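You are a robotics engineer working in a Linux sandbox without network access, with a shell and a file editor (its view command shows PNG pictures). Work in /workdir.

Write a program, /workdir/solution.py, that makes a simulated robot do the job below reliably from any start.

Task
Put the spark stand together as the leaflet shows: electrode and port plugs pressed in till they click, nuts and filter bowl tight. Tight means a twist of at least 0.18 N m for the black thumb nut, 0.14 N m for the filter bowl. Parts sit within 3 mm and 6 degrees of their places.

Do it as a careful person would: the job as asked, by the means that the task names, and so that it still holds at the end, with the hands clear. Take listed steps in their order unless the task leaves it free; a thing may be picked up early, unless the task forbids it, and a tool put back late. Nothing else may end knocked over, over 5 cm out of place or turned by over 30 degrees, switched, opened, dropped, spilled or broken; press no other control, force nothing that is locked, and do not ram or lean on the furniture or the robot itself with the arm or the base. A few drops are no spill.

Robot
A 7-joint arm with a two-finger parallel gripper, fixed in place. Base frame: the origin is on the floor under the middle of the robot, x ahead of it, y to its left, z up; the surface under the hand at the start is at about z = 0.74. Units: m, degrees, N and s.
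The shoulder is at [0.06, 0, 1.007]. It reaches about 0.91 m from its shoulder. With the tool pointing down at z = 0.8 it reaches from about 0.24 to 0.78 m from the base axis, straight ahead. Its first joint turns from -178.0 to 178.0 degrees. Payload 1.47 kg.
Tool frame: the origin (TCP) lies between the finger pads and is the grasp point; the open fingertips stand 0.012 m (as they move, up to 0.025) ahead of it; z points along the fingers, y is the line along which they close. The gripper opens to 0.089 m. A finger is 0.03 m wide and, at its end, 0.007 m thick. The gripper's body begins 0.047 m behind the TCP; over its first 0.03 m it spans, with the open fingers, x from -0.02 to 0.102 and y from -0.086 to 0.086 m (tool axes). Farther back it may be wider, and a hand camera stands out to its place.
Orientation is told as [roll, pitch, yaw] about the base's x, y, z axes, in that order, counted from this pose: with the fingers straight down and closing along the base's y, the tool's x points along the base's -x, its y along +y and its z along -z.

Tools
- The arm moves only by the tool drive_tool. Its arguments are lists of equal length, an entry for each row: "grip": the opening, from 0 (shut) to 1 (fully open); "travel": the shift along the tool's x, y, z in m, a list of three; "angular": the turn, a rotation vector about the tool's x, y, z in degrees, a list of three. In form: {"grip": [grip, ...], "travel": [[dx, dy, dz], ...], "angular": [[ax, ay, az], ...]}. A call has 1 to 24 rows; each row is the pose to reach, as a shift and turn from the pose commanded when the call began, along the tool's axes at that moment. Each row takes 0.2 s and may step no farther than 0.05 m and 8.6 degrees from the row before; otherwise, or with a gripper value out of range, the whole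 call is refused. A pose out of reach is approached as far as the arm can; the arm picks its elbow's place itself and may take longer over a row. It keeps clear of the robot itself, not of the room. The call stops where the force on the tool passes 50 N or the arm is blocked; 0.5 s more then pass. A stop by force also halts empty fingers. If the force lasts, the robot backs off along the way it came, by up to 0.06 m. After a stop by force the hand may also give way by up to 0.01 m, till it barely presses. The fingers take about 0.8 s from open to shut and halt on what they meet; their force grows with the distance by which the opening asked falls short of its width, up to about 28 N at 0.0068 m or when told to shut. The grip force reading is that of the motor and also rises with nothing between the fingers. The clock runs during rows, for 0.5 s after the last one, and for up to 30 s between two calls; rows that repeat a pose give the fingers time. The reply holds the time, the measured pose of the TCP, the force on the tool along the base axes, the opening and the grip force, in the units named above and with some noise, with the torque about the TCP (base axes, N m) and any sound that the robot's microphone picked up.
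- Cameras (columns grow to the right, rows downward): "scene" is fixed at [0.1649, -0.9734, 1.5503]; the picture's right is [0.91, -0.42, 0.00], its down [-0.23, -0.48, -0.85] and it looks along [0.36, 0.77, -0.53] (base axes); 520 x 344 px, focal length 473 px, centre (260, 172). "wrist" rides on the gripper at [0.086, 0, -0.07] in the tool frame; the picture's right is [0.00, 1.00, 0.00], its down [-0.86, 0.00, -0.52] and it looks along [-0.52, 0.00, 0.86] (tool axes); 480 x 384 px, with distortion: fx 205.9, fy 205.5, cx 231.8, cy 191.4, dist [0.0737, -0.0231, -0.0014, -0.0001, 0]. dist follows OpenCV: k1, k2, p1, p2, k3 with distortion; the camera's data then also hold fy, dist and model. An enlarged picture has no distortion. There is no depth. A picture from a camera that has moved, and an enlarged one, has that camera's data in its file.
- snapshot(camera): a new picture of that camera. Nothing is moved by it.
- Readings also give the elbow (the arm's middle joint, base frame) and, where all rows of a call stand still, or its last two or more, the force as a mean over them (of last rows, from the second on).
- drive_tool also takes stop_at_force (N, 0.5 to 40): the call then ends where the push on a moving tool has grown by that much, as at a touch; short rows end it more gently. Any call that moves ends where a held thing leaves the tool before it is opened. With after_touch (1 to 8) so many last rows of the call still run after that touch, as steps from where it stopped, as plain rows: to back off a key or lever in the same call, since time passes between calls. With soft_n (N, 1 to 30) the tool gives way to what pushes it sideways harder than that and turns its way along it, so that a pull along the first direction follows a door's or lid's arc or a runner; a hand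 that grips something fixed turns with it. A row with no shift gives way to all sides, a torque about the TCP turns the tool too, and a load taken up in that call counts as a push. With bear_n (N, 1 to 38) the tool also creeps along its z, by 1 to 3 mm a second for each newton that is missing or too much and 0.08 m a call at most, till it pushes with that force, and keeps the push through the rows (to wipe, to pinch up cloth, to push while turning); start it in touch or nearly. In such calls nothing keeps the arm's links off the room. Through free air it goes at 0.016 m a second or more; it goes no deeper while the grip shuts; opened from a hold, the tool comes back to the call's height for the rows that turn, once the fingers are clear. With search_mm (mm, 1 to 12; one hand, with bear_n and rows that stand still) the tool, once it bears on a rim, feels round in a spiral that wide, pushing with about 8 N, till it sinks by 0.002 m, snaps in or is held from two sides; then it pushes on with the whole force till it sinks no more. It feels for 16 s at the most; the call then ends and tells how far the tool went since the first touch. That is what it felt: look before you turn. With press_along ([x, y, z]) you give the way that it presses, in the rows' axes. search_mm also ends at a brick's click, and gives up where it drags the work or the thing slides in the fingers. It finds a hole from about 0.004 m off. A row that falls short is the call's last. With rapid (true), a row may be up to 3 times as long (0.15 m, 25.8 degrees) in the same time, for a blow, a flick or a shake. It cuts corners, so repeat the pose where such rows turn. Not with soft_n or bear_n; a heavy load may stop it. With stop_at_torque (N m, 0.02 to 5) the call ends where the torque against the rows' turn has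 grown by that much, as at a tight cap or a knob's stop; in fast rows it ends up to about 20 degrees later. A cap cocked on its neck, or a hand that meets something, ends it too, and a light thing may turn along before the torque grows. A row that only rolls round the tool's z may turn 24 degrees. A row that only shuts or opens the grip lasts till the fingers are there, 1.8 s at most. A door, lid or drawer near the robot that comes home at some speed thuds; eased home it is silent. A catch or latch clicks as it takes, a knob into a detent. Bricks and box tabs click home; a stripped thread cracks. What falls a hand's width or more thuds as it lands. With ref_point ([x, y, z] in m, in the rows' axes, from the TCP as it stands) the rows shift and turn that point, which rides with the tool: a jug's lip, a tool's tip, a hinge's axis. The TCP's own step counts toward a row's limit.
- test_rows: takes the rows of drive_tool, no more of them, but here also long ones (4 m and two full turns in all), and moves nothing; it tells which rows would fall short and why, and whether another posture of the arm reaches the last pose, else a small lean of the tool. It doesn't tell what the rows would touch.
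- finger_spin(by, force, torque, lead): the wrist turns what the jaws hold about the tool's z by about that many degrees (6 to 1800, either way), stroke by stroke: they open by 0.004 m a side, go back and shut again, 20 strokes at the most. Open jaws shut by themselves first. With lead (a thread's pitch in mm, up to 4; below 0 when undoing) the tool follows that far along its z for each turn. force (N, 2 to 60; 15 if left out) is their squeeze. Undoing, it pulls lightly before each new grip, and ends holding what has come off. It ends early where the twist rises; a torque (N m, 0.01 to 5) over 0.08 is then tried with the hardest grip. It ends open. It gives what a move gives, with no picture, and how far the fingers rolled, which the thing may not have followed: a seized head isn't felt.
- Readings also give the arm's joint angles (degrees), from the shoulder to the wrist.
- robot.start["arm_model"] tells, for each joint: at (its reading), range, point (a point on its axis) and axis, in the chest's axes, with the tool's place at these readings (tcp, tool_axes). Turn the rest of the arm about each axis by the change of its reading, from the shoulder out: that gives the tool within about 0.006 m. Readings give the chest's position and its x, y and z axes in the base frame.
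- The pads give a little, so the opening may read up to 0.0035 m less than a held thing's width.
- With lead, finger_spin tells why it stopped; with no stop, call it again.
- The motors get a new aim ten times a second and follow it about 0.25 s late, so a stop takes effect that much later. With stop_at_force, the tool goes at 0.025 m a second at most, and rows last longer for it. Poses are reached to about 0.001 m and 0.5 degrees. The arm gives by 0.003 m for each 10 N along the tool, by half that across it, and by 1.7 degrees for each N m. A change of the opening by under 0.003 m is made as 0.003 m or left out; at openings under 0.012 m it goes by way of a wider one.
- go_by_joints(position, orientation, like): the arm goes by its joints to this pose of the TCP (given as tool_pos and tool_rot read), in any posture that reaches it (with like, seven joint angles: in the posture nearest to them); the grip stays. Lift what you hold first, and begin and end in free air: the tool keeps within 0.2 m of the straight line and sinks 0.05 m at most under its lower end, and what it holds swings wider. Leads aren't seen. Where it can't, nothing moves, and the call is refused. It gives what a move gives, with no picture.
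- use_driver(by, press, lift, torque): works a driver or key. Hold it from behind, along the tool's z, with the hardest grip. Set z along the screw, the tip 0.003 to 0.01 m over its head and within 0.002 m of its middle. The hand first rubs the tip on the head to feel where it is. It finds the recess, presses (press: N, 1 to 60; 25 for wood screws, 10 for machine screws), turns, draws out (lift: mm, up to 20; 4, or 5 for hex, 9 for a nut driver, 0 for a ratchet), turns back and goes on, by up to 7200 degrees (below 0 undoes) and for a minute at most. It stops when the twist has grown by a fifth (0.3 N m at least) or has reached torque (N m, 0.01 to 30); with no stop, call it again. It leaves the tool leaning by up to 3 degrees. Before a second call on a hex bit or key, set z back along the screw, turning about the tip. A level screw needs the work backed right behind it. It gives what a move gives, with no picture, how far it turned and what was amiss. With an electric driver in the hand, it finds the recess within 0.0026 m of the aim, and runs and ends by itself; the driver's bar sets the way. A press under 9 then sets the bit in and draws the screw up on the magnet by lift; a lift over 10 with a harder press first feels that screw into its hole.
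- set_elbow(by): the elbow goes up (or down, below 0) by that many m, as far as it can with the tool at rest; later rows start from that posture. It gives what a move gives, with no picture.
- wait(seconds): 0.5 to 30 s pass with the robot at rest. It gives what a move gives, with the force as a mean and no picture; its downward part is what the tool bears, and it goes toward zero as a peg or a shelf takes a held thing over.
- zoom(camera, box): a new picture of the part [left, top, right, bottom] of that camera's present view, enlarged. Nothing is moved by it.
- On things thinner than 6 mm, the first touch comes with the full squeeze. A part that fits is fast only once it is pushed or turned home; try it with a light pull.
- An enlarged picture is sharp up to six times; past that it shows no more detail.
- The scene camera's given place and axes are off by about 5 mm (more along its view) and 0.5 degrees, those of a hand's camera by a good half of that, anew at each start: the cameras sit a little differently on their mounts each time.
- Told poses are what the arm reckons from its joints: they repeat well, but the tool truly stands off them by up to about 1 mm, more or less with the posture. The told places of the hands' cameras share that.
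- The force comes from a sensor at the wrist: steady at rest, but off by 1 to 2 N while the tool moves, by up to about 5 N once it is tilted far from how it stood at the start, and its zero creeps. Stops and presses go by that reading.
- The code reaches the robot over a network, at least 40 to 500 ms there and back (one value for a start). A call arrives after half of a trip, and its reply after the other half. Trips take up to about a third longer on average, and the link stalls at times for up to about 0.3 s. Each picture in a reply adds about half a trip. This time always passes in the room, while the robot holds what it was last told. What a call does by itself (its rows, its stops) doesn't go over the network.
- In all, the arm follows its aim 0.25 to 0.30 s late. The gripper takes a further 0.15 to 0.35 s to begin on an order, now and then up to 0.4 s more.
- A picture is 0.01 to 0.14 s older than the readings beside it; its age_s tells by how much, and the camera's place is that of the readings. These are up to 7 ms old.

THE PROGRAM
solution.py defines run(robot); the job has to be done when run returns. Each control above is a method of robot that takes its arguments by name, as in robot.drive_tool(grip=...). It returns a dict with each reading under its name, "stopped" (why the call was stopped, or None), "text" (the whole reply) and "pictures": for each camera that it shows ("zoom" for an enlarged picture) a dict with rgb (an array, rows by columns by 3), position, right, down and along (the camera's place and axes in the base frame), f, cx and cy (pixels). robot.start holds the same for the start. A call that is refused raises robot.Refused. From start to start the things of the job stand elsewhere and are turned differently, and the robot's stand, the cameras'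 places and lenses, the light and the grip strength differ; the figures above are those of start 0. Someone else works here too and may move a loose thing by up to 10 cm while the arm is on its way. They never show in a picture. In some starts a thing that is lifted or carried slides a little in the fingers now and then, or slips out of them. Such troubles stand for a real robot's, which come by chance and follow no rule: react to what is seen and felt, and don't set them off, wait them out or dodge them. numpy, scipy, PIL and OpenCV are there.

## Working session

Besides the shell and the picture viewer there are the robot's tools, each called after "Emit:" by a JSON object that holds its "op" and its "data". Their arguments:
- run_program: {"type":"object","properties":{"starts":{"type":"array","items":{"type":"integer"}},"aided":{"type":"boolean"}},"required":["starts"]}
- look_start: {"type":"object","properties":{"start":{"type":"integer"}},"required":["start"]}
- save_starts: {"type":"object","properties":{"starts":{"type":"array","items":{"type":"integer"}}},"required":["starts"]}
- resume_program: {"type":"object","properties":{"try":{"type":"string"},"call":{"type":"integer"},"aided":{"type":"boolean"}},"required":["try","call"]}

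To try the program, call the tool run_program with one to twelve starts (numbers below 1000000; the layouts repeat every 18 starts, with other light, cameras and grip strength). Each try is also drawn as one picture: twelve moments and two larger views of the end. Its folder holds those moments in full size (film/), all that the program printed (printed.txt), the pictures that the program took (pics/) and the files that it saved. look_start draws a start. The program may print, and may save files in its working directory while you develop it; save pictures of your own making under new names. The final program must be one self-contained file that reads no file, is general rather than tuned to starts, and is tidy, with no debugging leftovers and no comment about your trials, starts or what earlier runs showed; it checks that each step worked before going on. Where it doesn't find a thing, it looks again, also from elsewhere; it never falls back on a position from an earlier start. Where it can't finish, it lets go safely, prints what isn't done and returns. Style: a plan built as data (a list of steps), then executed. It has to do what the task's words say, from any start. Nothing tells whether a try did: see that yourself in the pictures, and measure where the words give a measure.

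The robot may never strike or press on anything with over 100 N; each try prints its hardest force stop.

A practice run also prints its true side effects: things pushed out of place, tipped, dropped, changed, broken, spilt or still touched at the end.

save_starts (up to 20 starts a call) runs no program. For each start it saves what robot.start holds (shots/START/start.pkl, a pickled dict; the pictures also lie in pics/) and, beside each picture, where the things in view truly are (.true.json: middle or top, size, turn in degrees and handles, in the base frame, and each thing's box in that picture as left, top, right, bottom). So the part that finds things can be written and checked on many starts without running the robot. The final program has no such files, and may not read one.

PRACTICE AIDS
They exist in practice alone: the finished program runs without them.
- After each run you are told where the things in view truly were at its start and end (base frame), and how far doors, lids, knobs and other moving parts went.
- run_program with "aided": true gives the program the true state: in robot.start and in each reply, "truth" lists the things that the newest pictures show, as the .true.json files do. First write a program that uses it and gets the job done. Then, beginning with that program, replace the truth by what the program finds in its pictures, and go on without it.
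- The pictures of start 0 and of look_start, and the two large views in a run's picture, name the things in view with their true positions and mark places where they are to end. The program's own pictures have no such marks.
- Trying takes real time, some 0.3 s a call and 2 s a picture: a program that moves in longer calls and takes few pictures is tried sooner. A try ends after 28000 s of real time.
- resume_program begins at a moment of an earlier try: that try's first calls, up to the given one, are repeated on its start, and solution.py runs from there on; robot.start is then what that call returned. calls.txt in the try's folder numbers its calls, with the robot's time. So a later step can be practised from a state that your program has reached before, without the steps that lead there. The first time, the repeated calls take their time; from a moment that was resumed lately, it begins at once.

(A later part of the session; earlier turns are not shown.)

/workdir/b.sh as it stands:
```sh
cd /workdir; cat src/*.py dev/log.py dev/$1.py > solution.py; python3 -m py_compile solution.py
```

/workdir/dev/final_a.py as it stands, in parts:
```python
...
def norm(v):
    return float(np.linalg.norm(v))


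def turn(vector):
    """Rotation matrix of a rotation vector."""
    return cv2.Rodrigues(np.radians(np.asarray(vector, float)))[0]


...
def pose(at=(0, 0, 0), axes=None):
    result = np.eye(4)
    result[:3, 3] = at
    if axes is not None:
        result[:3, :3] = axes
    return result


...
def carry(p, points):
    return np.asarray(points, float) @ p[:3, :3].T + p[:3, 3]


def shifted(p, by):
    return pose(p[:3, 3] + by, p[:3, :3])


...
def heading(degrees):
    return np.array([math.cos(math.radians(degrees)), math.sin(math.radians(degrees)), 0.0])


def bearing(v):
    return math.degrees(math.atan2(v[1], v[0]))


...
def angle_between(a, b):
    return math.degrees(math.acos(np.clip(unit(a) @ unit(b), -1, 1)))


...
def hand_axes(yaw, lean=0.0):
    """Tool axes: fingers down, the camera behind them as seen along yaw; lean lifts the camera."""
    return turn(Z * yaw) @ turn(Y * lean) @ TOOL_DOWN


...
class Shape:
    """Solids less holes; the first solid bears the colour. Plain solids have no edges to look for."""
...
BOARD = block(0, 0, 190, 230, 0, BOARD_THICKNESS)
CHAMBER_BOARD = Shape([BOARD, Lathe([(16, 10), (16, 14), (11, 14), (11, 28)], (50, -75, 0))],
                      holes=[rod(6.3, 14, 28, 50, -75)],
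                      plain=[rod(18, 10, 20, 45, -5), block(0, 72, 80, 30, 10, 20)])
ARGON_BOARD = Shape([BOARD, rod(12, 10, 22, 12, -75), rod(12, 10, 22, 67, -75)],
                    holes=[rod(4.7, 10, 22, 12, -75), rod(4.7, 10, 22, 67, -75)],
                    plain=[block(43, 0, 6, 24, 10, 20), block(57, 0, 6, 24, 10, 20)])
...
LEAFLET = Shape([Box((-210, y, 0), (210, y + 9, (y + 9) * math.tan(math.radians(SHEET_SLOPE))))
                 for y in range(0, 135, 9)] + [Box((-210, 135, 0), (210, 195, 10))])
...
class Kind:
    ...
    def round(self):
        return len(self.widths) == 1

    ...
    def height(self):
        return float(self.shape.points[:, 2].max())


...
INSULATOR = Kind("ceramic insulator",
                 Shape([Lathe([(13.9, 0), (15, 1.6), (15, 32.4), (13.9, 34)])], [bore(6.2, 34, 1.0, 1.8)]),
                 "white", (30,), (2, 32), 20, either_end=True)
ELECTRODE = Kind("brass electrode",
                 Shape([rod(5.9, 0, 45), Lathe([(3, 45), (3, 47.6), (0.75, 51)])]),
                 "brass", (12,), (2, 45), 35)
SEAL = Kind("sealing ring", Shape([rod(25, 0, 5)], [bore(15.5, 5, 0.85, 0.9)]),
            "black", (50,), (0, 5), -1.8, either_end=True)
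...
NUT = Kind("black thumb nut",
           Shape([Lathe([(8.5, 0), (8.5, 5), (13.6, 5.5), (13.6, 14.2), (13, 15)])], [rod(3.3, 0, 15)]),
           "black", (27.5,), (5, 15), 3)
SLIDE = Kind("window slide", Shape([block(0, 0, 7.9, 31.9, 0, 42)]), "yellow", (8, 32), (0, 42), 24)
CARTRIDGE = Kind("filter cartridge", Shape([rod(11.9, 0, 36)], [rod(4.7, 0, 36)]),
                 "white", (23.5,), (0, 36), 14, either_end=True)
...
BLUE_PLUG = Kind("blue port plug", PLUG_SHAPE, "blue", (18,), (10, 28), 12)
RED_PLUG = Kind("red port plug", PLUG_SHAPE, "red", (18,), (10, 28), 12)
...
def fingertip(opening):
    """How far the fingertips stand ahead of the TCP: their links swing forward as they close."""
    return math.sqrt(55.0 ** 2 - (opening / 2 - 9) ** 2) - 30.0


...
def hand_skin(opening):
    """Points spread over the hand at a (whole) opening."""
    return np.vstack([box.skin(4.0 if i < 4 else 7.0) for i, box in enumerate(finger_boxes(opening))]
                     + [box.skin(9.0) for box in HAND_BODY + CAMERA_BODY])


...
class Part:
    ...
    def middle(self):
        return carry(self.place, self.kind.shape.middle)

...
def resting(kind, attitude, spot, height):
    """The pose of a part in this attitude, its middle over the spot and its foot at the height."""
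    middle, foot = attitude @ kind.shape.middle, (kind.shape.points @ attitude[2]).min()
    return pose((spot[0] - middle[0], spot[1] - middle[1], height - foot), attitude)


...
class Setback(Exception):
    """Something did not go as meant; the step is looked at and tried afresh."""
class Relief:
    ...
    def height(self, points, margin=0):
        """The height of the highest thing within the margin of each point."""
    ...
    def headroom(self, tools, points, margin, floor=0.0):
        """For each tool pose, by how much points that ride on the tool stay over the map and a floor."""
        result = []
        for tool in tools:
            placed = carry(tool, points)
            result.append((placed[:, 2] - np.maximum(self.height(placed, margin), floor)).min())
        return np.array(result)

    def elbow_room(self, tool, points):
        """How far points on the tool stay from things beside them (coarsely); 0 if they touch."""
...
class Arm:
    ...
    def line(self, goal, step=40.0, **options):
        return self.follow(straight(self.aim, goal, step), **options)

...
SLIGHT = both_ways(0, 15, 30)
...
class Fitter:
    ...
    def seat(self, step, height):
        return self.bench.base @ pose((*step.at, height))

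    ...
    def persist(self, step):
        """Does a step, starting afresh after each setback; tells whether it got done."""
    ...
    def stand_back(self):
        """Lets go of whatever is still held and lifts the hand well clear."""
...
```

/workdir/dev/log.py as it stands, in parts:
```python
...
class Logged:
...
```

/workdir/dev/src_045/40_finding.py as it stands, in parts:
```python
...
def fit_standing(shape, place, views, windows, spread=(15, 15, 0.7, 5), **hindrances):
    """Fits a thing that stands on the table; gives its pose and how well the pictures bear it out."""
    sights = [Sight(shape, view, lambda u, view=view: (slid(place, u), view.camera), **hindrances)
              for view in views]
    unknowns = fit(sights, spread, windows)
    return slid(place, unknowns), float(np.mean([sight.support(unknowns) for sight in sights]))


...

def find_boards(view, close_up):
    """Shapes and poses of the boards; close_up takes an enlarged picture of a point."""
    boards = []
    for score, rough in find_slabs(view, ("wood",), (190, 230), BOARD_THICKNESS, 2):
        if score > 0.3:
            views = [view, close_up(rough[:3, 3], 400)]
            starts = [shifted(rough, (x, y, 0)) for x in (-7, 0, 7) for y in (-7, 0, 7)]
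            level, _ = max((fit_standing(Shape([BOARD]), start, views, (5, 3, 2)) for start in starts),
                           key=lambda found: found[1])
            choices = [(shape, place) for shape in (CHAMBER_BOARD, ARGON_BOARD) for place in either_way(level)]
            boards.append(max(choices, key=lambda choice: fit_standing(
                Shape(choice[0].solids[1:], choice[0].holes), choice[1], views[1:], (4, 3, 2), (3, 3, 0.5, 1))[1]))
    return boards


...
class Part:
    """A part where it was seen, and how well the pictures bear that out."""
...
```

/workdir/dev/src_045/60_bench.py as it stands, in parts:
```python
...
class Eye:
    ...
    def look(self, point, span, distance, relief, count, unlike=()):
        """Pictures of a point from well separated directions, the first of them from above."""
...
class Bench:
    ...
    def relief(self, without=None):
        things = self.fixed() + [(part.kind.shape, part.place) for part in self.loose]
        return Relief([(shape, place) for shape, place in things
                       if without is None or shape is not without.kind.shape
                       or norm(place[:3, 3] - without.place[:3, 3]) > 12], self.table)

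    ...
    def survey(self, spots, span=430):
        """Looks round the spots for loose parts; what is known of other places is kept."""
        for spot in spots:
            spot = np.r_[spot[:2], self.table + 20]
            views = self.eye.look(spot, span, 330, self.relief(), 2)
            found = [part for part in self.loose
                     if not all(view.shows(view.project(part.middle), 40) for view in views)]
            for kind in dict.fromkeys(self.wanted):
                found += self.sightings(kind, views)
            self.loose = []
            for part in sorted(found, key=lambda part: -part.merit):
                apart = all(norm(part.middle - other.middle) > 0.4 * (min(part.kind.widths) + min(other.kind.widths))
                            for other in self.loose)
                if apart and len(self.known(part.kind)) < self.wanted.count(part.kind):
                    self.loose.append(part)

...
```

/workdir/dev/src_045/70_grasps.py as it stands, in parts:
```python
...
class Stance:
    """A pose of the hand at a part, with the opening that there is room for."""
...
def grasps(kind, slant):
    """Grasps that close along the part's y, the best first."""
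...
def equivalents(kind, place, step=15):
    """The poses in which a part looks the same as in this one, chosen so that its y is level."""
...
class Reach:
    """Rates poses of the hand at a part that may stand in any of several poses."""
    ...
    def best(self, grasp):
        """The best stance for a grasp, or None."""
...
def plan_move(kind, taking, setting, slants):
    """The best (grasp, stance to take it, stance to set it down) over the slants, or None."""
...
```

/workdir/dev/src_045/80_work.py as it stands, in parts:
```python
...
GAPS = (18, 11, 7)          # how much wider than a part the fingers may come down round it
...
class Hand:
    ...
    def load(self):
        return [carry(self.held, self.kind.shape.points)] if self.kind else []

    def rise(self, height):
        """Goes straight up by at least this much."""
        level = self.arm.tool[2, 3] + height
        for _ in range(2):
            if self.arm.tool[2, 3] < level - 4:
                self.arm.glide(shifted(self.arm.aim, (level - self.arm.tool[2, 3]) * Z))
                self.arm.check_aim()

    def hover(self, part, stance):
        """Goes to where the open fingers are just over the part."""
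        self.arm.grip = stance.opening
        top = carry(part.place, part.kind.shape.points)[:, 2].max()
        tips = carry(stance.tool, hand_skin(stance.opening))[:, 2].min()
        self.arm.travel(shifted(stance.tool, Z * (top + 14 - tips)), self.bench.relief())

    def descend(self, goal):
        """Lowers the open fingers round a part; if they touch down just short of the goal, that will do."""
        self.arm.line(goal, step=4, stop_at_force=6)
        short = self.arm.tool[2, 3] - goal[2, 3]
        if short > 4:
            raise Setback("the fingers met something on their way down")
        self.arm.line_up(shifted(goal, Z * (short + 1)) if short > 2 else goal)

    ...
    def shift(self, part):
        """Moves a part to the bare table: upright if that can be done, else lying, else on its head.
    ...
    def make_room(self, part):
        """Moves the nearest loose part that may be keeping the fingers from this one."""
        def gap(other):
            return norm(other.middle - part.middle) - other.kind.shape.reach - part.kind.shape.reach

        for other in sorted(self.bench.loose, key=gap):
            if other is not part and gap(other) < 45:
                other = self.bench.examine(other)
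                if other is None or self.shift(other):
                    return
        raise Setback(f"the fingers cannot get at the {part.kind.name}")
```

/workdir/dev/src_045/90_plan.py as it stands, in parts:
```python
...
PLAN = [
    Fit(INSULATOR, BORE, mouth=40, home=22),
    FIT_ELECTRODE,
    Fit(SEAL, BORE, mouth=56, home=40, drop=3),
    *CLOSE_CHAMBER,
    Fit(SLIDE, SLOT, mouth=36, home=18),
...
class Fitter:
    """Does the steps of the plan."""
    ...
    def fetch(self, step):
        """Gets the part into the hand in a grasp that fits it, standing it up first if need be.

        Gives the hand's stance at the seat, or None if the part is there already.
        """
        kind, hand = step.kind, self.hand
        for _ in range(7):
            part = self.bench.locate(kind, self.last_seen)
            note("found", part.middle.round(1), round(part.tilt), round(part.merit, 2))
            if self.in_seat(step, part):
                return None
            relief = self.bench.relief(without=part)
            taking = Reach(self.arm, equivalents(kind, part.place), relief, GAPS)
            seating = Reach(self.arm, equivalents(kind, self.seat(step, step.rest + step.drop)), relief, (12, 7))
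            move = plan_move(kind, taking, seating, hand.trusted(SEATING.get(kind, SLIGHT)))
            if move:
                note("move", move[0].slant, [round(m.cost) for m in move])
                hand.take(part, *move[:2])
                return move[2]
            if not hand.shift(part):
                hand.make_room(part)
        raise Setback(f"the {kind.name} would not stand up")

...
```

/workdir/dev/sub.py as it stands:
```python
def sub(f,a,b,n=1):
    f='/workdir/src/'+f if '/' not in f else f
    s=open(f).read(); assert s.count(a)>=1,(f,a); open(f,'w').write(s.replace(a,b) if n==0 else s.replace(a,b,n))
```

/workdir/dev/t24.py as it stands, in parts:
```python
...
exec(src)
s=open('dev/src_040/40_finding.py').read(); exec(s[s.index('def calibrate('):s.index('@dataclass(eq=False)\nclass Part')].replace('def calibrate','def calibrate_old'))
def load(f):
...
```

View /workdir/dev/z.png

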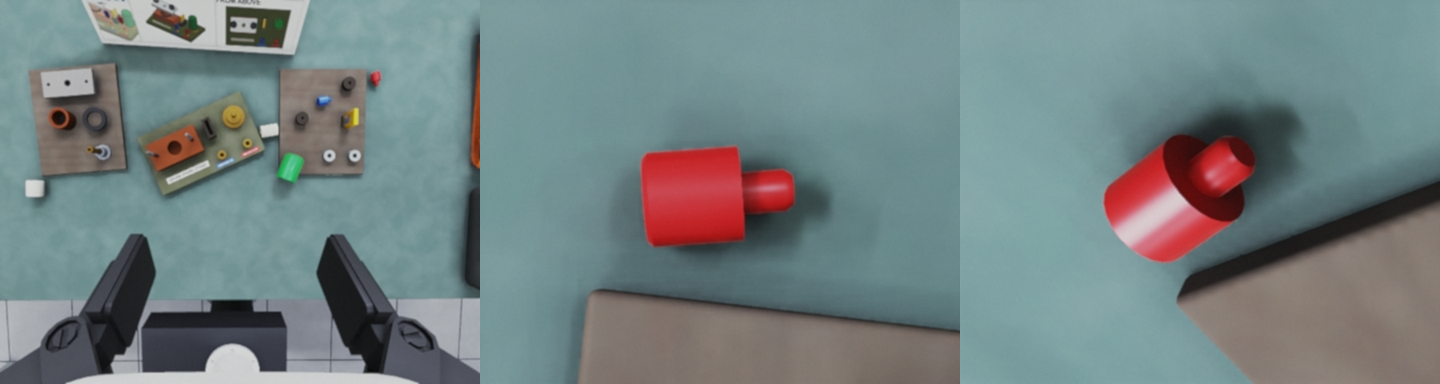

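```bash
cd /workdir; python3 - <<'E'
exec(open('dev/sub.py').read())
sub('40_finding.py','''def find_boards(view, close_up):''','''def fit_board(rough, views, scatter, windows):
    """The pose of a board, fitted from several starts since its upper and lower edges look alike."""
    starts = [shifted(rough, (x, y, 0)) for x, y in itertools.product((-scatter, 0, scatter), repeat=2)]
    return max((fit_standing(Shape([BOARD]), start, views, windows) for start in starts), key=lambda found: found[1])[0]


def find_boards(view, close_up):''')
sub('40_finding.py','''            starts = [shifted(rough, (x, y, 0)) for x in (-7, 0, 7) for y in (-7, 0, 7)]
            level, _ = max((fit_standing(Shape([BOARD]), start, views, (5, 3, 2)) for start in starts),
                           key=lambda found: found[1])
''','''            level = fit_board(rough, views, 7, (5, 3, 2))
''')
sub('60_bench.py','''            views = self.eye.look(spot, span, 330, self.relief(), 2)
''','''            views = self.eye.look(spot, span, 330, self.relief(), 2)
            for index, (shape, place) in enumerate(self.boards):
                if norm(place[:2, 3] - spot[:2]) < 20:
                    self.boards[index] = shape, fit_board(place, views, 5, (3, 2, 1.4, 1))
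                    note("board", place[:3, 3].round(1), self.boards[index][1][:3, 3].round(1))
''')
sub('80_work.py','''        """Moves the nearest loose part that may be keeping the fingers from this one."""''',
'''        """Moves the nearest loose part that may be keeping the fingers from this one; tells whether there was any."""''')
sub('80_work.py','''                if other is None or self.shift(other):
                    return
        raise Setback(f"the fingers cannot get at the {part.kind.name}")
''','''                if other is None or self.shift(other):
                    return True
        return False

    def coax(self, part):
        """Pushes a part that is hemmed in a little way into the open; tells whether that could be done."""
        push = plan_push(self.arm, part, self.bench.relief(), self.bench.relief(without=part))
        if push is None:
            return False
        note("coax", push.start[:3, 3].round(1), push.way.round(2), push.stroke, round(push.cost))
        self.hover(part, Stance(push.start, 0, 0))
        self.descend(push.start)
        self.arm.line(shifted(self.arm.aim, push.way * push.stroke), step=3, stop_at_force=6)
        self.arm.line(shifted(self.arm.aim, -5 * push.way))
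        self.rise(25)
        part.place = shifted(part.place, push.way * PUSH_LENGTH)
        return True
''')
sub('90_plan.py','''            if not hand.shift(part):
                hand.make_room(part)
''','''            if not (hand.shift(part) or hand.make_room(part) or hand.coax(part)):
                raise Setback(f"the fingers cannot get at the {kind.name}")
''')
s=open('src/70_grasps.py').read().rstrip('\n')
s+='''


PUSH_LENGTH = 30.0


@dataclass(frozen=True)
class Push:
    """A level stroke of the shut fingers that moves a part."""

    start: np.ndarray
    way: np.ndarray
    stroke: float
    cost: float


def plan_push(arm, part, relief, others):
    """The push that takes a part best into the open and into easy reach, or None. Others is the relief without it."""
    skin, points, pushes = hand_skin(0), carry(part.place, part.kind.shape.points), []
    highest = points[:, 2].max() - min(5, 0.4 * np.ptp(points[:, 2]))
    for yaw, side, lean, behind in itertools.product(range(0, 360, 30), (90, -90), (0, 20, 35), (12, 22)):
        way, stroke = heading(yaw), behind + PUSH_LENGTH - 8
        halfway, moved = points + way * PUSH_LENGTH / 2, points + way * PUSH_LENGTH
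        if any((others.height(passed) > passed[:, 2] + 2).any() for passed in (halfway, moved)):
            continue
        attitude = turn(heading(bearing(part.middle) - 90) * lean) @ hand_axes(yaw + side)
        tips = part.middle + way * (((points - part.middle) @ way).min() - behind)
        path = [pose(tips + way * along - attitude[:, 2] * fingertip(0), attitude)
                for along in np.linspace(-3, stroke, 8)]
        path = pose(Z * (2.5 - others.headroom(path, skin, 3).min())) @ np.array(path)
        start = shifted(path[0], 3 * way)
        if carry(start, skin)[:, 2].min() < highest and relief.elbow_room(start, skin):
            ease = arm.ease([start, path[-1], shifted(start, 45 * Z)], others)[1].min()
            crowding = np.mean(others.height(moved, 18) > moved[:, 2] + 2)
            out = norm((part.middle + way * PUSH_LENGTH)[:2])
            cost = 60 * crowding + 0.5 * abs(out - np.clip(out, 390, 560)) + 0.2 * (lean + behind) + max(20 - ease, 0)
            pushes += [Push(start, way, stroke, cost)] * int(ease > -1)
    return min(pushes, key=lambda push: push.cost, default=None)
'''
open('src/70_grasps.py','w').write(s)
E
cat > dev/t27.py <<'E'
import json,glob,pickle,time,sys,numpy as np
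src=''.join(open(f).read() for f in sorted(glob.glob('src/*.py')))
def note(*a): pass
exec(src)
class R: start=pickle.load(open('shots/15/start.pkl','rb'))
base,bp,ba,leaf,plug=pickle.load(open('dev/s69.pkl','rb'))
f=Fitter(R,PLAN); b=f.bench; b.base=base; b.boards=[(ARGON_BOARD if a else CHAMBER_BOARD,p) for p,a in zip(bp,ba)]; b.leaflet=[(LEAFLET,leaf)]
def can(part):
    rel=b.relief(without=part); taking=Reach(f.arm,equivalents(part.kind,part.place),rel,GAPS)
    return [sl for sl in (0,45,-45,62,-62,90,-90,110,-110,125,-125,135,-135) if any(taking.best(g) for g in grasps(part.kind,sl)[:60])]
part=Part(RED_PLUG,plug); b.loose=[part]
print('before',can(part))
t=time.time(); p=plan_push(f.arm,part,b.relief(),b.relief(without=part)); print(time.time()-t)
print(p.start.round(2),p.way,p.stroke,p.cost, carry(p.start,hand_skin(0))[:,2].min())
part.place=shifted(part.place,p.way*30); print('after',can(part))
E
python3 dev/t27.py
```

```text
before []
0.5373210906982422
[[ 4.6000e-01 -8.3000e-01  3.1000e-01  7.4882e+02]
 [-8.5000e-01 -5.1000e-01 -1.4000e-01 -2.9865e+02]
 [ 2.7000e-01 -2.0000e-01 -9.4000e-01  7.8079e+02]
 [ 0.0000e+00  0.0000e+00  0.0000e+00  1.0000e+00]] [-0.8660254 -0.5        0.       ] 34.0 116.40032063576862 752.1707153320312
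after [90, -90, 110, -110]
```

```bash
cd /workdir; cat > dev/x13.py <<'E'
def run(robot):
    global LOG
    if not robot.start.get('pictures',{}).get('wrist'): robot.start=dict(robot.start,pictures=robot.snapshot(camera="wrist")["pictures"])
    LOG=Logged(robot)
    try:
        f=Fitter(LOG,PLAN); print(f.persist(PLAN[-1])); f.stand_back()
    except Exception: print(traceback.format_exc()[-600:]); note(traceback.format_exc())
E
sh b.sh x13; head -3 runs/045_start69/calls.txt
```

```text
1 5.5 s drive_tool
2 7.0 s drive_tool
3 7.3 s zoom
```

Emit:
{"op": "resume_program", "data": {"try": "045_start69", "call": 1, "aided": false}}

```text
start 69: the program ran to its end; ended at 343 s after 134 calls; force stops 0; side effects: none; picture: runs/046_start69/film.png
truly, at the start (base frame, m): spark stand base middle [0.592, 0.068, 0.788], turned -66.0 degrees; ceramic insulator middle [0.495, 0.436, 0.755], turned 87.0 degrees; sealing ring middle [0.644, 0.294, 0.762], turned -85.0 degrees; copper chamber ring middle [0.643, 0.362, 0.762], turned -108.0 degrees; sample table plate middle [0.717, 0.345, 0.764], turned -85.0 degrees; window slide middle [0.64, -0.25, 0.771], turned -90.0 degrees; filter cartridge middle [0.621, -0.081, 0.751], turned -170.0 degrees; brass electrode middle [0.574, 0.284, 0.779], turned -85.0 degrees; black thumb nut middle [0.645, -0.151, 0.757], turned -44.0 degrees; black thumb nut middle [0.718, -0.25, 0.757], turned -90.0 degrees; filter bowl middle [0.538, -0.124, 0.77], turned -117.0 degrees; blue port plug middle [0.683, -0.199, 0.759], turned -170.0 degrees; red port plug middle [0.732, -0.316, 0.749], turned -79.0 degrees; plug stand middle [0.565, -0.267, 0.756], turned -90.0 degrees; plug stand middle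 [0.565, -0.212, 0.756], turned -90.0 degrees; argon line board middle [0.64, -0.2, 0.75], turned -90.0 degrees
truly, at the end (base frame, m): spark stand base middle [0.592, 0.068, 0.788], turned -66.0 degrees; ceramic insulator middle [0.495, 0.436, 0.755], turned 87.0 degrees; sealing ring middle [0.644, 0.294, 0.762], turned -85.0 degrees; copper chamber ring middle [0.643, 0.362, 0.762], turned -108.0 degrees; sample table plate middle [0.717, 0.345, 0.764], turned -85.0 degrees; window slide middle [0.64, -0.25, 0.771], turned -90.0 degrees; filter cartridge middle [0.621, -0.081, 0.751], turned -170.0 degrees; brass electrode middle [0.574, 0.284, 0.779], turned -85.0 degrees; black thumb nut middle [0.645, -0.151, 0.757], turned -44.0 degrees; black thumb nut middle [0.416, -0.099, 0.747], turned -89.0 degrees; filter bowl middle [0.538, -0.124, 0.77], turned -117.0 degrees; blue port plug middle [0.683, -0.199, 0.759], turned -170.0 degrees; red port plug middle [0.591, -0.033, 0.772], turned -130.0 degrees; plug stand middle [0.565, -0.212, 0.756], turned -90.0 degrees; argon line board middle [0.64, -0.2, 0.75], turned -90.0 degrees; plug stand middle [0.565, -0.267, 0.756], turned -90.0 degrees
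True
```

```bash
cd /workdir; grep '^#' runs/046_start69/log.txt | cut -c1-200; grep -A8 '^# coax' runs/046_start69/log.txt | cut -c1-220
```

```text
# slabs [0.2, 0.68]
# calibrated 0.68
# board [ 639.4 -203.   739.7] [ 640.6 -199.4  738.7]
# board [646.8 339.2 740.2] [645.2 339.9 738.7]
# ===== red port plug
# found [ 732.5 -315.8  749.3] 90 0.9
# turn black thumb nut 0 [0, 10, 0]
# recheck [0.14 0.12 0.  ] 0.83
# held [ 0.5 -0.1  0.2] 0.78 [ 0.3 -0.1  0.4 -0.1] 0.78 
# found [ 732.4 -316.   749.6] 90 0.89
# coax [ 748.9 -298.8  779.9] [-0.87 -0.5   0.  ] 34.0 116
# found [ 722.6 -312.1  749.7] 90 0.88
# coax [ 739.  -295.   779.9] [-0.87 -0.5   0.  ] 34.0 111
# found [ 714.6 -314.7  749.1] 89 0.88
# coax [ 731.3 -297.3  779.9] [-0.87 -0.5   0.  ] 34.0 108
# found [ 711.6 -317.4  749.6] 89 0.86
# turn red port plug -110 [24, 46, 4]
# recheck [-0.08  0.28 -0.  ] 0.89
# held [ 0.7 -0.1  0.2] 0.78 [ 0.4 -0.1  0.7  0.3] 0.81 
# found [427.9  20.2 749.4] 89 0.91
# move 55 [26, 5, 10]
# recheck [ 0.07 -0.17 -0.  ] 0.92
# held [ 1.  -0.1  0.2] 0.94 [ 1.2 -0.1 -0.  -0.5] 0.97 
# base [ 0.6 -0.  -0. ] -0.06 0.76
# miss [0.05 0.03]
# left 0.3
# seat [0.5 0.1 1.5] 0.94
# base [ 0.5 -0.1  0. ] 0.0 0.72
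# touch -0.3
# press 12 -1.4 [-3.37  0.93 10.67] snap
# seat [0.4 0.4 0.3] 0.94
# coax [ 748.9 -298.8  779.9] [-0.87 -0.5   0.  ] 34.0 116
50 166.8 drive {'n': 24, 'g': 0.0, 'd': [116.8, -199.5, -33.0]} -> [519.1, -209.6, 835.0] [-0.1, 0.2, 157.4] F[0.1, -0.1, -0.2] T[0.01, 0.0, 0.02] o0.0 g22.7 q[-15, 17, -10, 119, 4, 44, -5] 
51 170.8 drive {'n': 16, 'g': 0.0, 'd': [246.3, -6.4, 34.1]} -> [749.2, -298.9, 801.0] [-12.4, 16.0, 118.4] F[0.28, 0.0, -0.07] T[-0.04, -0.01, 0.0] o0.0 g22.4 q[-16, 55, -11, 70, 14, 36, 29] 
52 172.8 drive {'n': 6, 'g': 0.0, 'd': [-5.9, 4.4, 20.0], 'stop_at_force': 6} -> [749.1, -299.0, 779.8] [-12.4, 16.0, 118.4] F[0.0, 0.1, 0.2] T[0.0, 0.0, 0.02] o0.0 g22.8 q[-17, 57, -10, 70, 14, 34, 29] 
53 174.3 drive {'n': 3, 'g': 0.0, 'd': [0.0, 0.0, 0.0]} -> [749.0, -298.9, 779.7] [-12.4, 16.0, 118.4] F[-0.01, 0.15, 0.16] T[-0.02, 0.0, 0.02] o0.0 g23.0 q[-17, 57, -10, 70, 14, 34, 29] 
54 177.9 drive {'n': 12, 'g': 0.0, 'd': [1.0, 33.3, -6.9], 'stop_at_force': 6} -> [720.3, -316.0, 782.1] [-12.4, 16.1, 118.3] F[0.6, 1.0, 3.7] T[-0.05, 0.0, 0.02] o0.0 g23.0 q[-19, 52, -9, 78, 15, 31, 25] {'stopped': "st
55 178.9 drive {'n': 1, 'g': 0.0, 'd': [-0.1, -4.9, 1.0]} -> [722.0, -315.5, 781.6] [-12.2, 16.0, 118.2] F[-3.9, 0.4, 5.7] T[-0.05, 0.09, -0.02] o0.0 g22.9 q[-18, 53, -10, 77, 14, 31, 26] 
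56 180.4 drive {'n': 3, 'g': 0.0, 'd': [6.9, -5.2, -23.5]} -> [724.5, -312.5, 804.0] [-12.3, 16.0, 118.4] F[0.05, 0.36, 0.24] T[-0.01, -0.03, 0.02] o0.0 g22.8 q[-18, 51, -10, 77, 14, 34, 26] 
57 183.5 drive {'n': 11, 'g': 0.0, 'd': [-31.1, 51.0, -32.3]} -> [657.7, -308.3, 815.9] [-0.2, 30.0, 154.8] F[0.17, 0.35, 0.05] T[-0.03, 0.02, 0.0] o0.0 g23.3 q[-27, 35, 0, 107, 8, 8, -9] 
--
# coax [ 739.  -295.   779.9] [-0.87 -0.5   0.  ] 34.0 111
61 194.8 drive {'n': 11, 'g': 0.0, 'd': [-5.4, -102.9, 37.8]} -> [738.6, -294.8, 801.5] [-12.1, 15.8, 118.1] F[0.08, 0.28, 0.03] T[-0.02, -0.01, 0.02] o0.0 g23.0 q[-14, 53, -13, 74, 16, 35, 28] 
62 196.9 drive {'n': 6, 'g': 0.0, 'd': [-5.8, 4.3, 20.3], 'stop_at_force': 6} -> [738.9, -295.2, 780.0] [-12.1, 15.8, 118.1] F[0.0, 0.5, 0.2] T[-0.06, 0.0, 0.0] o0.0 g22.7 q[-15, 55, -13, 74, 17, 33, 28] 
63 198.3 drive {'n': 3, 'g': 0.0, 'd': [0.0, 0.0, 0.0]} -> [738.9, -295.1, 780.0] [-12.1, 15.9, 118.1] F[-0.07, 0.27, 0.23] T[-0.01, -0.02, 0.02] o0.0 g22.9 q[-14, 55, -13, 74, 17, 33, 28] 
64 201.3 drive {'n': 12, 'g': 0.0, 'd': [1.0, 33.3, -6.9], 'stop_at_force': 6} -> [717.1, -308.6, 781.7] [-12.2, 16.1, 118.1] F[-1.7, 0.8, 3.5] T[-0.05, 0.01, 0.0] o0.0 g22.7 q[-16, 52, -12, 80, 18, 30, 25] {'stopped': "
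65 202.4 drive {'n': 1, 'g': 0.0, 'd': [-0.2, -4.9, 1.0]} -> [722.0, -305.5, 781.4] [-12.2, 16.1, 118.1] F[-1.1, 1.1, 4.6] T[-0.07, -0.03, 0.02] o0.0 g23.0 q[-16, 52, -12, 78, 17, 31, 25] 
66 203.9 drive {'n': 3, 'g': 0.0, 'd': [6.9, -5.1, -23.5]} -> [722.5, -304.7, 805.1] [-12.3, 16.0, 118.2] F[-0.01, 0.17, 0.19] T[-0.01, -0.02, 0.02] o0.0 g22.6 q[-15, 50, -13, 79, 17, 33, 26] 
67 207.0 drive {'n': 11, 'g': 0.0, 'd': [-31.4, 59.8, -33.2]} -> [647.7, -303.8, 815.3] [0.0, 29.9, 154.9] F[0.16, 0.02, -0.03] T[-0.02, 0.0, 0.02] o0.0 g22.5 q[-25, 34, -2, 109, 12, 7, -12] 
68 zoom {'camera': 'wrist', 'box': [179.116, 127.034, 291.612, 217.031]}
--
# coax [ 731.3 -297.3  779.9] [-0.87 -0.5   0.  ] 34.0 108
71 218.2 drive {'n': 11, 'g': 0.0, 'd': [0.8, -104.3, 36.4]} -> [732.0, -297.4, 800.5] [-12.2, 16.1, 118.3] F[0.17, 0.13, -0.42] T[-0.04, 0.03, 0.02] o0.0 g22.4 q[-13, 52, -15, 76, 19, 34, 25] 
72 220.2 drive {'n': 6, 'g': 0.0, 'd': [-5.9, 4.4, 19.6], 'stop_at_force': 6} -> [731.6, -297.5, 779.9] [-12.2, 16.1, 118.3] F[-0.2, 0.4, 0.3] T[-0.04, -0.03, 0.02] o0.0 g22.3 q[-13, 54, -14, 76, 20, 32, 25] 
73 221.7 drive {'n': 3, 'g': 0.0, 'd': [0.0, 0.0, 0.0]} -> [731.4, -297.4, 779.7] [-12.2, 16.1, 118.3] F[-0.03, 0.25, 0.14] T[-0.04, -0.03, 0.02] o0.0 g23.0 q[-13, 54, -14, 76, 20, 32, 25] 
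74 224.8 drive {'n': 12, 'g': 0.0, 'd': [1.0, 33.3, -6.9], 'stop_at_force': 6} -> [707.9, -310.8, 781.7] [-12.1, 16.1, 118.3] F[-1.0, 0.7, 2.7] T[-0.06, -0.01, 0.01] o0.0 g22.3 q[-15, 50, -14, 82, 20, 30, 22] {'stopped':
75 225.9 drive {'n': 1, 'g': 0.0, 'd': [-0.1, -4.9, 1.0]} -> [712.4, -307.6, 781.0] [-12.1, 16.1, 118.3] F[-1.9, 0.6, 3.3] T[-0.04, 0.0, 0.02] o0.0 g22.5 q[-14, 51, -14, 81, 20, 30, 22] 
76 227.3 drive {'n': 3, 'g': 0.0, 'd': [6.9, -5.0, -23.5]} -> [713.1, -307.8, 804.7] [-12.2, 16.1, 118.3] F[-0.22, 0.32, 0.07] T[-0.09, -0.02, -0.01] o0.0 g23.0 q[-14, 49, -15, 81, 20, 32, 23] 
77 230.5 drive {'n': 11, 'g': 0.0, 'd': [-31.6, 58.0, -32.7]} -> [640.3, -305.9, 814.9] [-0.1, 30.0, 154.2] F[-0.14, 0.23, -0.04] T[-0.03, 0.0, 0.02] o0.0 g22.5 q[-24, 33, -3, 111, 16, 6, -15] 
78 zoom {'camera': 'wrist', 'box': [179.362, 127.69, 291.679, 217.544]}
```

View /workdir/runs/046_start69/film.png

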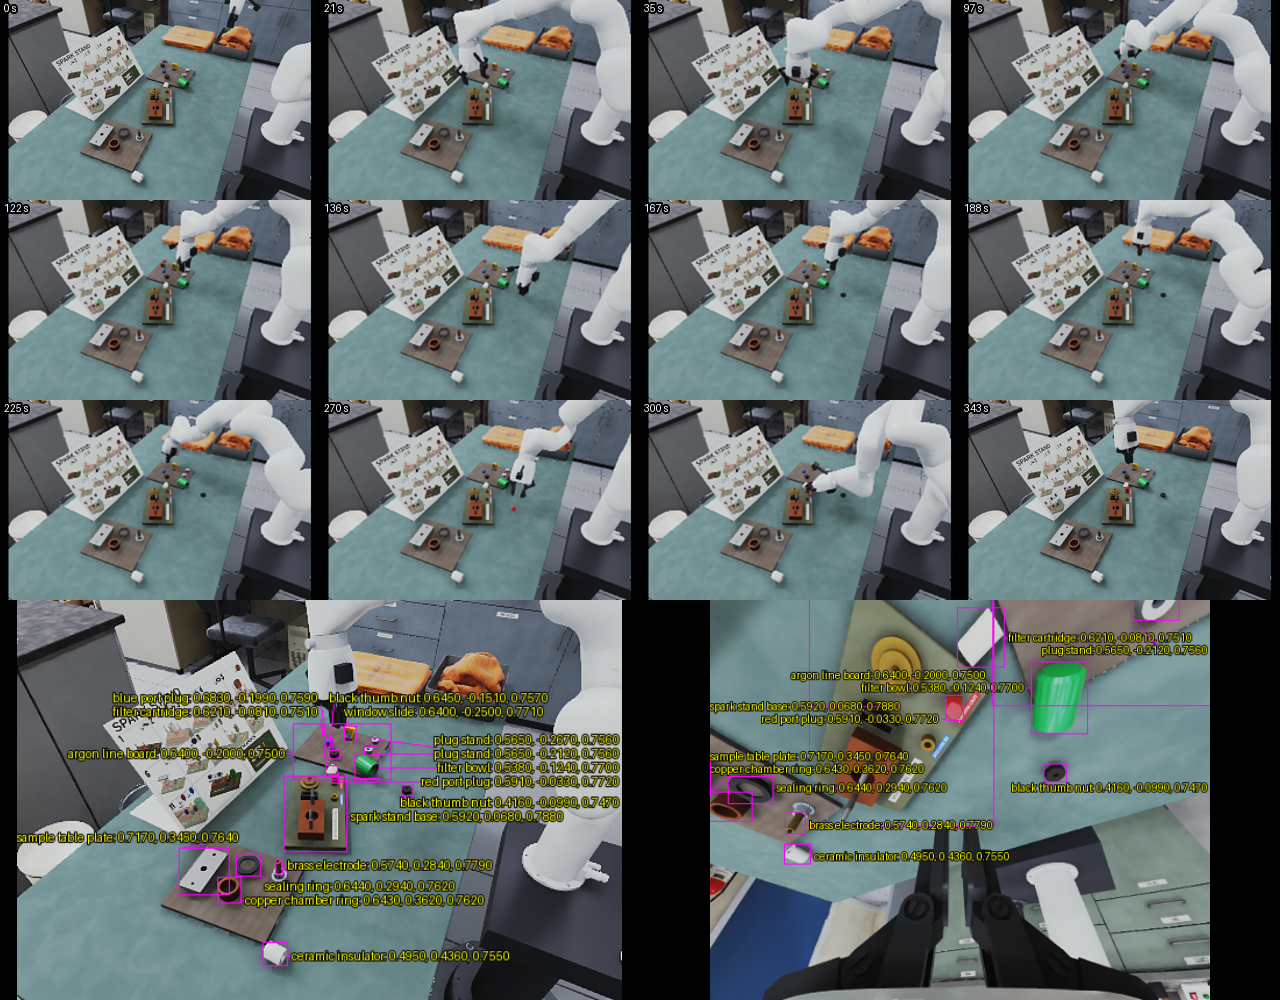

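```bash
cd /workdir; python3 - <<'E'
s=open('src/70_grasps.py').read()
i=s.index('def plan_push')
s=s[:i]+'''def plan_push(arm, part, relief, others):
    """The push that takes a part best into the open and into easy reach, or None. Others is the relief without it."""
    skin, points, pushes = hand_skin(0), carry(part.place, part.kind.shape.points), []
    foot, height = points[:, 2].min(), np.ptp(points[:, 2])
    for yaw, side, lean, behind in itertools.product(range(0, 360, 20), (90, -90), (0, 18, 35), (12, 22)):
        way, stroke = heading(yaw), behind + PUSH_LENGTH - 8
        halfway, moved = points + way * PUSH_LENGTH / 2, points + way * PUSH_LENGTH
        if any((others.height(passed) > passed[:, 2] + 2).any() for passed in (halfway, moved)):
            continue
        attitude = turn(heading(bearing(part.middle) - 90) * lean) @ hand_axes(yaw + side)
        tips = part.middle + way * (((points - part.middle) @ way).min() - behind)
        path = [pose(tips + way * along - attitude[:, 2] * fingertip(0), attitude)
                for along in np.linspace(0, stroke, 8)]
        path = pose(Z * (2.5 - others.headroom(path, skin, 3).min())) @ np.array(path)
        contact = carry(path[0], fingertip(0) * Z)[2] - foot
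        if contact < max(0.7 * height, height - 5) and relief.elbow_room(path[0], skin):
            ease = arm.ease([path[0], path[-1], shifted(path[0], 45 * Z)], others)[1].min()
            crowding = np.mean(others.height(moved, 18) > moved[:, 2] + 2)
            out = norm((part.middle + way * PUSH_LENGTH)[:2])
            if ease > -1:
                pushes.append(Push(path[0], way, stroke, 60 * crowding + abs(out - np.clip(out, 390, 560)) / 2
                                   + 4 * contact + 0.2 * (lean + behind) + max(20 - ease, 0)))
    return min(pushes, key=lambda push: push.cost, default=None)
'''
open('src/70_grasps.py','w').write(s)
E
cat >> dev/t27.py <<'E'
print('--- refit board')
b.boards[0]=(b.boards[0][0],shifted(b.boards[0][1],(0.5,3,-1)))
for pl in (plug,shifted(plug,(0,6,0)),shifted(plug,(-40,8,0)),shifted(plug,(-100,11,0))):
    part=Part(RED_PLUG,pl); b.loose=[part]
    for i in range(4):
        c=can(part); print(part.middle.round(),c)
        if c: break
        p=plan_push(f.arm,part,b.relief(),b.relief(without=part))
        if not p: print('no push'); break
        print('  ',p.way.round(2),p.stroke,round(p.cost), 'tip',carry(p.start,fingertip(0)*Z).round(1),'lean',round(angle_between(p.start[:3,2],-Z)))
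        part.place=shifted(part.place,p.way*30)
print('--- others')
for kind,att,spot in ((SEAL,np.eye(3),(640,-321)),(NUT,np.eye(3),(640,-310)),(ELECTRODE,turn(Y*90),(640,-302)),(SLIDE,turn(Y*90),(640,-312)),(CARTRIDGE,turn(Y*90),(640,-308)),(INSULATOR,turn(Y*90),(700,-311)),(BLUE_PLUG,turn(X*90),(745,-200)),(NUT,np.eye(3),(840,-250))):
    part=Part(kind,resting(kind,att,spot,740)); b.loose=[part]
    for i in range(4):
        c=can(part); print(kind.name,part.middle.round(),c)
        if c: break
        p=plan_push(f.arm,part,b.relief(),b.relief(without=part))
        if not p: print('no push'); break
        print('  ',p.way.round(2),p.stroke,round(p.cost), 'tip',carry(p.start,fingertip(0)*Z).round(1),'lean',round(angle_between(p.start[:3,2],-Z)))
        part.place=shifted(part.place,p.way*30)
E
python3 dev/t27.py 2>&1 | tail -n +7
```

```text
AttributeError: 'NoneType' object has no attribute 'start'
```

```bash
cd /workdir; sed -i '/^t=time.time/d;/^print(p.start/d;/^part.place=shifted(part.place,p.way\*30); print/d' dev/t27.py; python3 dev/t27.py 2>&1
```

```text
before []
--- refit board
[ 732. -316.  750.] []
   [-1.  0.  0.] 44.0 147 tip [ 769.6 -315.8  746.9] lean 18
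[ 702. -316.  750.] []
   [-1.  0.  0.] 44.0 131 tip [ 739.6 -315.8  746.9] lean 18
[ 672. -316.  750.] []
   [-1.  0.  0.] 44.0 117 tip [ 709.6 -315.8  747. ] lean 18
[ 642. -316.  750.] [90, -90]
[ 732. -310.  750.] []
   [ 0.94 -0.34  0.  ] 34.0 191 tip [ 708.3 -301.1  753.6] lean 18
[ 761. -320.  750.] [110, -110]
[ 692. -308.  750.] []
   [-0.5  -0.87  0.  ] 34.0 153 tip [ 706.  -284.2  751.2] lean 0
[ 677. -334.  750.] [90, -90, 110, -110]
[ 632. -305.  750.] [90, -90]
--- others
sealing ring [ 640. -321.  742.] []
   [-1.  0.  0.] 34.0 105 tip [ 677.  -321.   742.9] lean 0
sealing ring [ 610. -321.  742.] []
   [-1.  0.  0.] 34.0 88 tip [ 647.  -321.   742.9] lean 0
sealing ring [ 580. -321.  742.] []
   [-1.  0.  0.] 34.0 75 tip [ 617.  -321.   742.9] lean 0
sealing ring [ 550. -321.  742.] []
   [-1.  0.  0.] 34.0 55 tip [ 587.  -321.   742.9] lean 0
black thumb nut [ 640. -310.  748.] []
no push
brass electrode [ 640. -302.  746.] []
no push
window slide [ 640. -312.  744.] []
no push
filter cartridge [ 640. -308.  752.] [90, -90]
ceramic insulator [ 700. -311.  755.] [62, -62, 90, -90, 110, -110]
blue port plug [ 745. -200.  749.] []
no push
black thumb nut [ 840. -250.  748.] [62]
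```

```bash
cd /workdir; python3 - <<'E'
s=open('src/70_grasps.py').read()
i=s.index('PUSH_LENGTH = 30.0')
s=s[:i]+'''PUSH_LENGTH = 30.0
# How the shut fingers may face a push: their turn, how far their face leads the TCP, and their shift to the side.
PUSH_FACES = [(side, 7, aside) for side in (90, -90) for aside in (0, 10, -10)] + [(0, 16, 0), (180, 16, 0)]


@dataclass(frozen=True)
class Push:
    """A level stroke of the shut fingers that moves a part."""

    start: np.ndarray
    way: np.ndarray
    stroke: float
    cost: float


def plan_push(arm, part, relief, others):
    """The push that takes a part best into the open and into easy reach, or None. Others is the relief without it."""
    skin, points, pushes = hand_skin(0), carry(part.place, part.kind.shape.points), []
    foot, height = points[:, 2].min(), np.ptp(points[:, 2])
    for yaw in range(0, 360, 20):
        way = heading(yaw)
        halfway, moved = points + way * PUSH_LENGTH / 2, points + way * PUSH_LENGTH
        if any((others.height(passed) > passed[:, 2] + 2).any() for passed in (halfway, moved)):
            continue
        crowding = np.mean([others.height(moved, margin) > foot + 2 for margin in (6, 12, 18)])
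        out = norm((part.middle + way * PUSH_LENGTH)[:2])
        dislike = 100 * crowding + 0.4 * abs(out - np.clip(out, 390, 560))
        rear = part.middle + way * ((points - part.middle) @ way).min()
        for (side, lead, aside), lean, gap in itertools.product(PUSH_FACES, (0, 18, 35), (5, 15)):
            attitude = turn(heading(bearing(part.middle) - 90) * lean) @ hand_axes(yaw + side)
            first = rear - way * (lead + gap) + heading(yaw + 90) * aside - attitude[:, 2] * fingertip(0)
            path = np.array([pose(first + way * along, attitude) for along in np.linspace(0, gap + PUSH_LENGTH, 8)])
            path[:, 2, 3] += 2.5 - others.headroom(path, skin, 3).min()
            contact = carry(path[0], fingertip(0) * Z)[2] - foot
            if contact < max(0.7 * height, height - 5) and relief.elbow_room(path[0], skin):
                cost = dislike + 3 * contact + 0.2 * (lean + lead + gap + abs(aside))
                pushes.append(Push(path[0], way, gap + PUSH_LENGTH, cost))
    for push in sorted(pushes, key=lambda push: push.cost):
        if arm.ease([shifted(push.start, by) for by in (0 * Z, 45 * Z, push.way * push.stroke)], others)[1].min() > 2:
            return push
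    return None
'''
open('src/70_grasps.py','w').write(s)
E
time python3 dev/t27.py 2>&1
```

```text
before []
--- refit board
[ 732. -316.  750.] []
   [-0.94 -0.34  0.  ] 45.0 118 tip [ 770.6 -312.6  747.9] lean 18
[ 704. -326.  750.] [90, -90, 110, -110]
[ 732. -310.  750.] []
   [1. 0. 0.] 35.0 146 tip [ 706.  -319.8  746.9] lean 18
[ 762. -310.  750.] []
   [-0.5  -0.87  0.  ] 35.0 127 tip [ 780.5 -278.4  745.8] lean 18
[ 747. -336.  750.] [110, -110]
[ 692. -308.  750.] []
   [-0.77 -0.64  0.  ] 35.0 110 tip [ 707.4 -282.1  751.2] lean 0
[ 669. -327.  750.] [90, -90, 110, -110]
[ 632. -305.  750.] [90, -90]
--- others
sealing ring [ 640. -321.  742.] []
   [-0.94 -0.34  0.  ] 35.0 76 tip [ 678.1 -317.8  742.9] lean 0
sealing ring [ 612. -331.  742.] []
   [-0.94 -0.34  0.  ] 35.0 58 tip [ 646.5 -318.6  742.9] lean 0
sealing ring [ 584. -342.  742.] []
   [-1.  0.  0.] 35.0 47 tip [ 620.6 -341.5  742.9] lean 0
sealing ring [ 554. -342.  742.] []
   [-1.  0.  0.] 35.0 37 tip [ 590.6 -341.5  742.9] lean 0
black thumb nut [ 640. -310.  748.] []
   [-1.  0.  0.] 35.0 100 tip [ 674.6 -310.   742.9] lean 0
black thumb nut [ 610. -310.  748.] []
   [-1.  0.  0.] 35.0 89 tip [ 644.6 -310.   742.9] lean 0
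black thumb nut [ 580. -310.  748.] []
   [-1.  0.  0.] 35.0 79 tip [ 614.6 -310.   742.9] lean 0
black thumb nut [ 550. -310.  748.] [62]
brass electrode [ 640. -302.  746.] []
no push
window slide [ 640. -312.  744.] []
   [-1.  0.  0.] 35.0 113 tip [ 682.  -312.   742.9] lean 0
window slide [ 610. -312.  744.] []
   [-1.  0.  0.] 35.0 102 tip [ 652.  -312.   742.9] lean 0
window slide [ 580. -312.  744.] []
   [-1.  0.  0.] 35.0 92 tip [ 622.  -312.   742.9] lean 0
window slide [ 550. -312.  744.] []
   [-1.  0.  0.] 35.0 57 tip [ 592.  -312.   742.9] lean 0
filter cartridge [ 640. -308.  752.] [90, -90]
ceramic insulator [ 700. -311.  755.] [62, -62, 90, -90, 110, -110]
blue port plug [ 745. -200.  749.] []
no push
black thumb nut [ 840. -250.  748.] [62]
real	0m17.603s
user	0m17.661s
sys	0m0.129s
```

```bash
cd /workdir; python3 - <<'E'
exec(open('dev/sub.py').read())
sub('70_grasps.py','''PUSH_FACES = [(side, 7, aside) for side in (90, -90) for aside in (0, 10, -10)] + [(0, 16, 0), (180, 16, 0)]''',
'''PUSH_FACES = [(side, lead, sign * aside) for side, lead, aside in ((90, 7, 10), (-90, 7, 10), (0, 16, 6), (180, 16, 6))
              for sign in (0, 1, -1)]''')
E
cat >> dev/t27.py <<'E'
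print('--- seal on table', b.table)
for dz in (-1.5,-1,-.5,0,.5):
    part=Part(SEAL,resting(SEAL,np.eye(3),(480,-380),b.table+dz)); b.loose=[part]; rel=b.relief(without=part); step=PLAN[2]
    m=plan_move(SEAL,Reach(f.arm,equivalents(SEAL,part.place),rel,GAPS),Reach(f.arm,equivalents(SEAL,f.seat(step,step.rest+step.drop)),rel,(12,7)),SLIGHT)
    print(dz,m and (m[0].slant,[round(x.cost) for x in m]))
E
time python3 dev/t27.py 2>&1 | grep -v '^ *\[-1\.  0' | tail -32
```

```text
[ 669. -327.  750.] [90, -90, 110, -110]
[ 632. -305.  750.] [90, -90]
--- others
sealing ring [ 640. -321.  742.] []
   [-0.94 -0.34  0.  ] 35.0 76 tip [ 678.1 -317.8  742.9] lean 0
sealing ring [ 612. -331.  742.] []
   [-0.94 -0.34  0.  ] 35.0 58 tip [ 646.5 -318.6  742.9] lean 0
sealing ring [ 584. -342.  742.] []
sealing ring [ 554. -342.  742.] []
black thumb nut [ 640. -310.  748.] []
black thumb nut [ 610. -310.  748.] []
black thumb nut [ 580. -310.  748.] []
black thumb nut [ 550. -310.  748.] [62]
brass electrode [ 640. -302.  746.] []
brass electrode [ 610. -302.  746.] []
brass electrode [ 580. -302.  746.] []
brass electrode [ 550. -302.  746.] []
window slide [ 640. -312.  744.] []
window slide [ 610. -312.  744.] []
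window slide [ 580. -312.  744.] []
window slide [ 550. -312.  744.] []
filter cartridge [ 640. -308.  752.] [90, -90]
ceramic insulator [ 700. -311.  755.] [62, -62, 90, -90, 110, -110]
blue port plug [ 745. -200.  749.] []
no push
black thumb nut [ 840. -250.  748.] [62]
--- seal on table 740.4394144092054
-1.5 None
-1 None
-0.5 None
0 (0, [6, 0, 2])
0.5 (0, [6, 0, 2])
real	0m25.173s
user	0m25.251s
sys	0m0.122s
```

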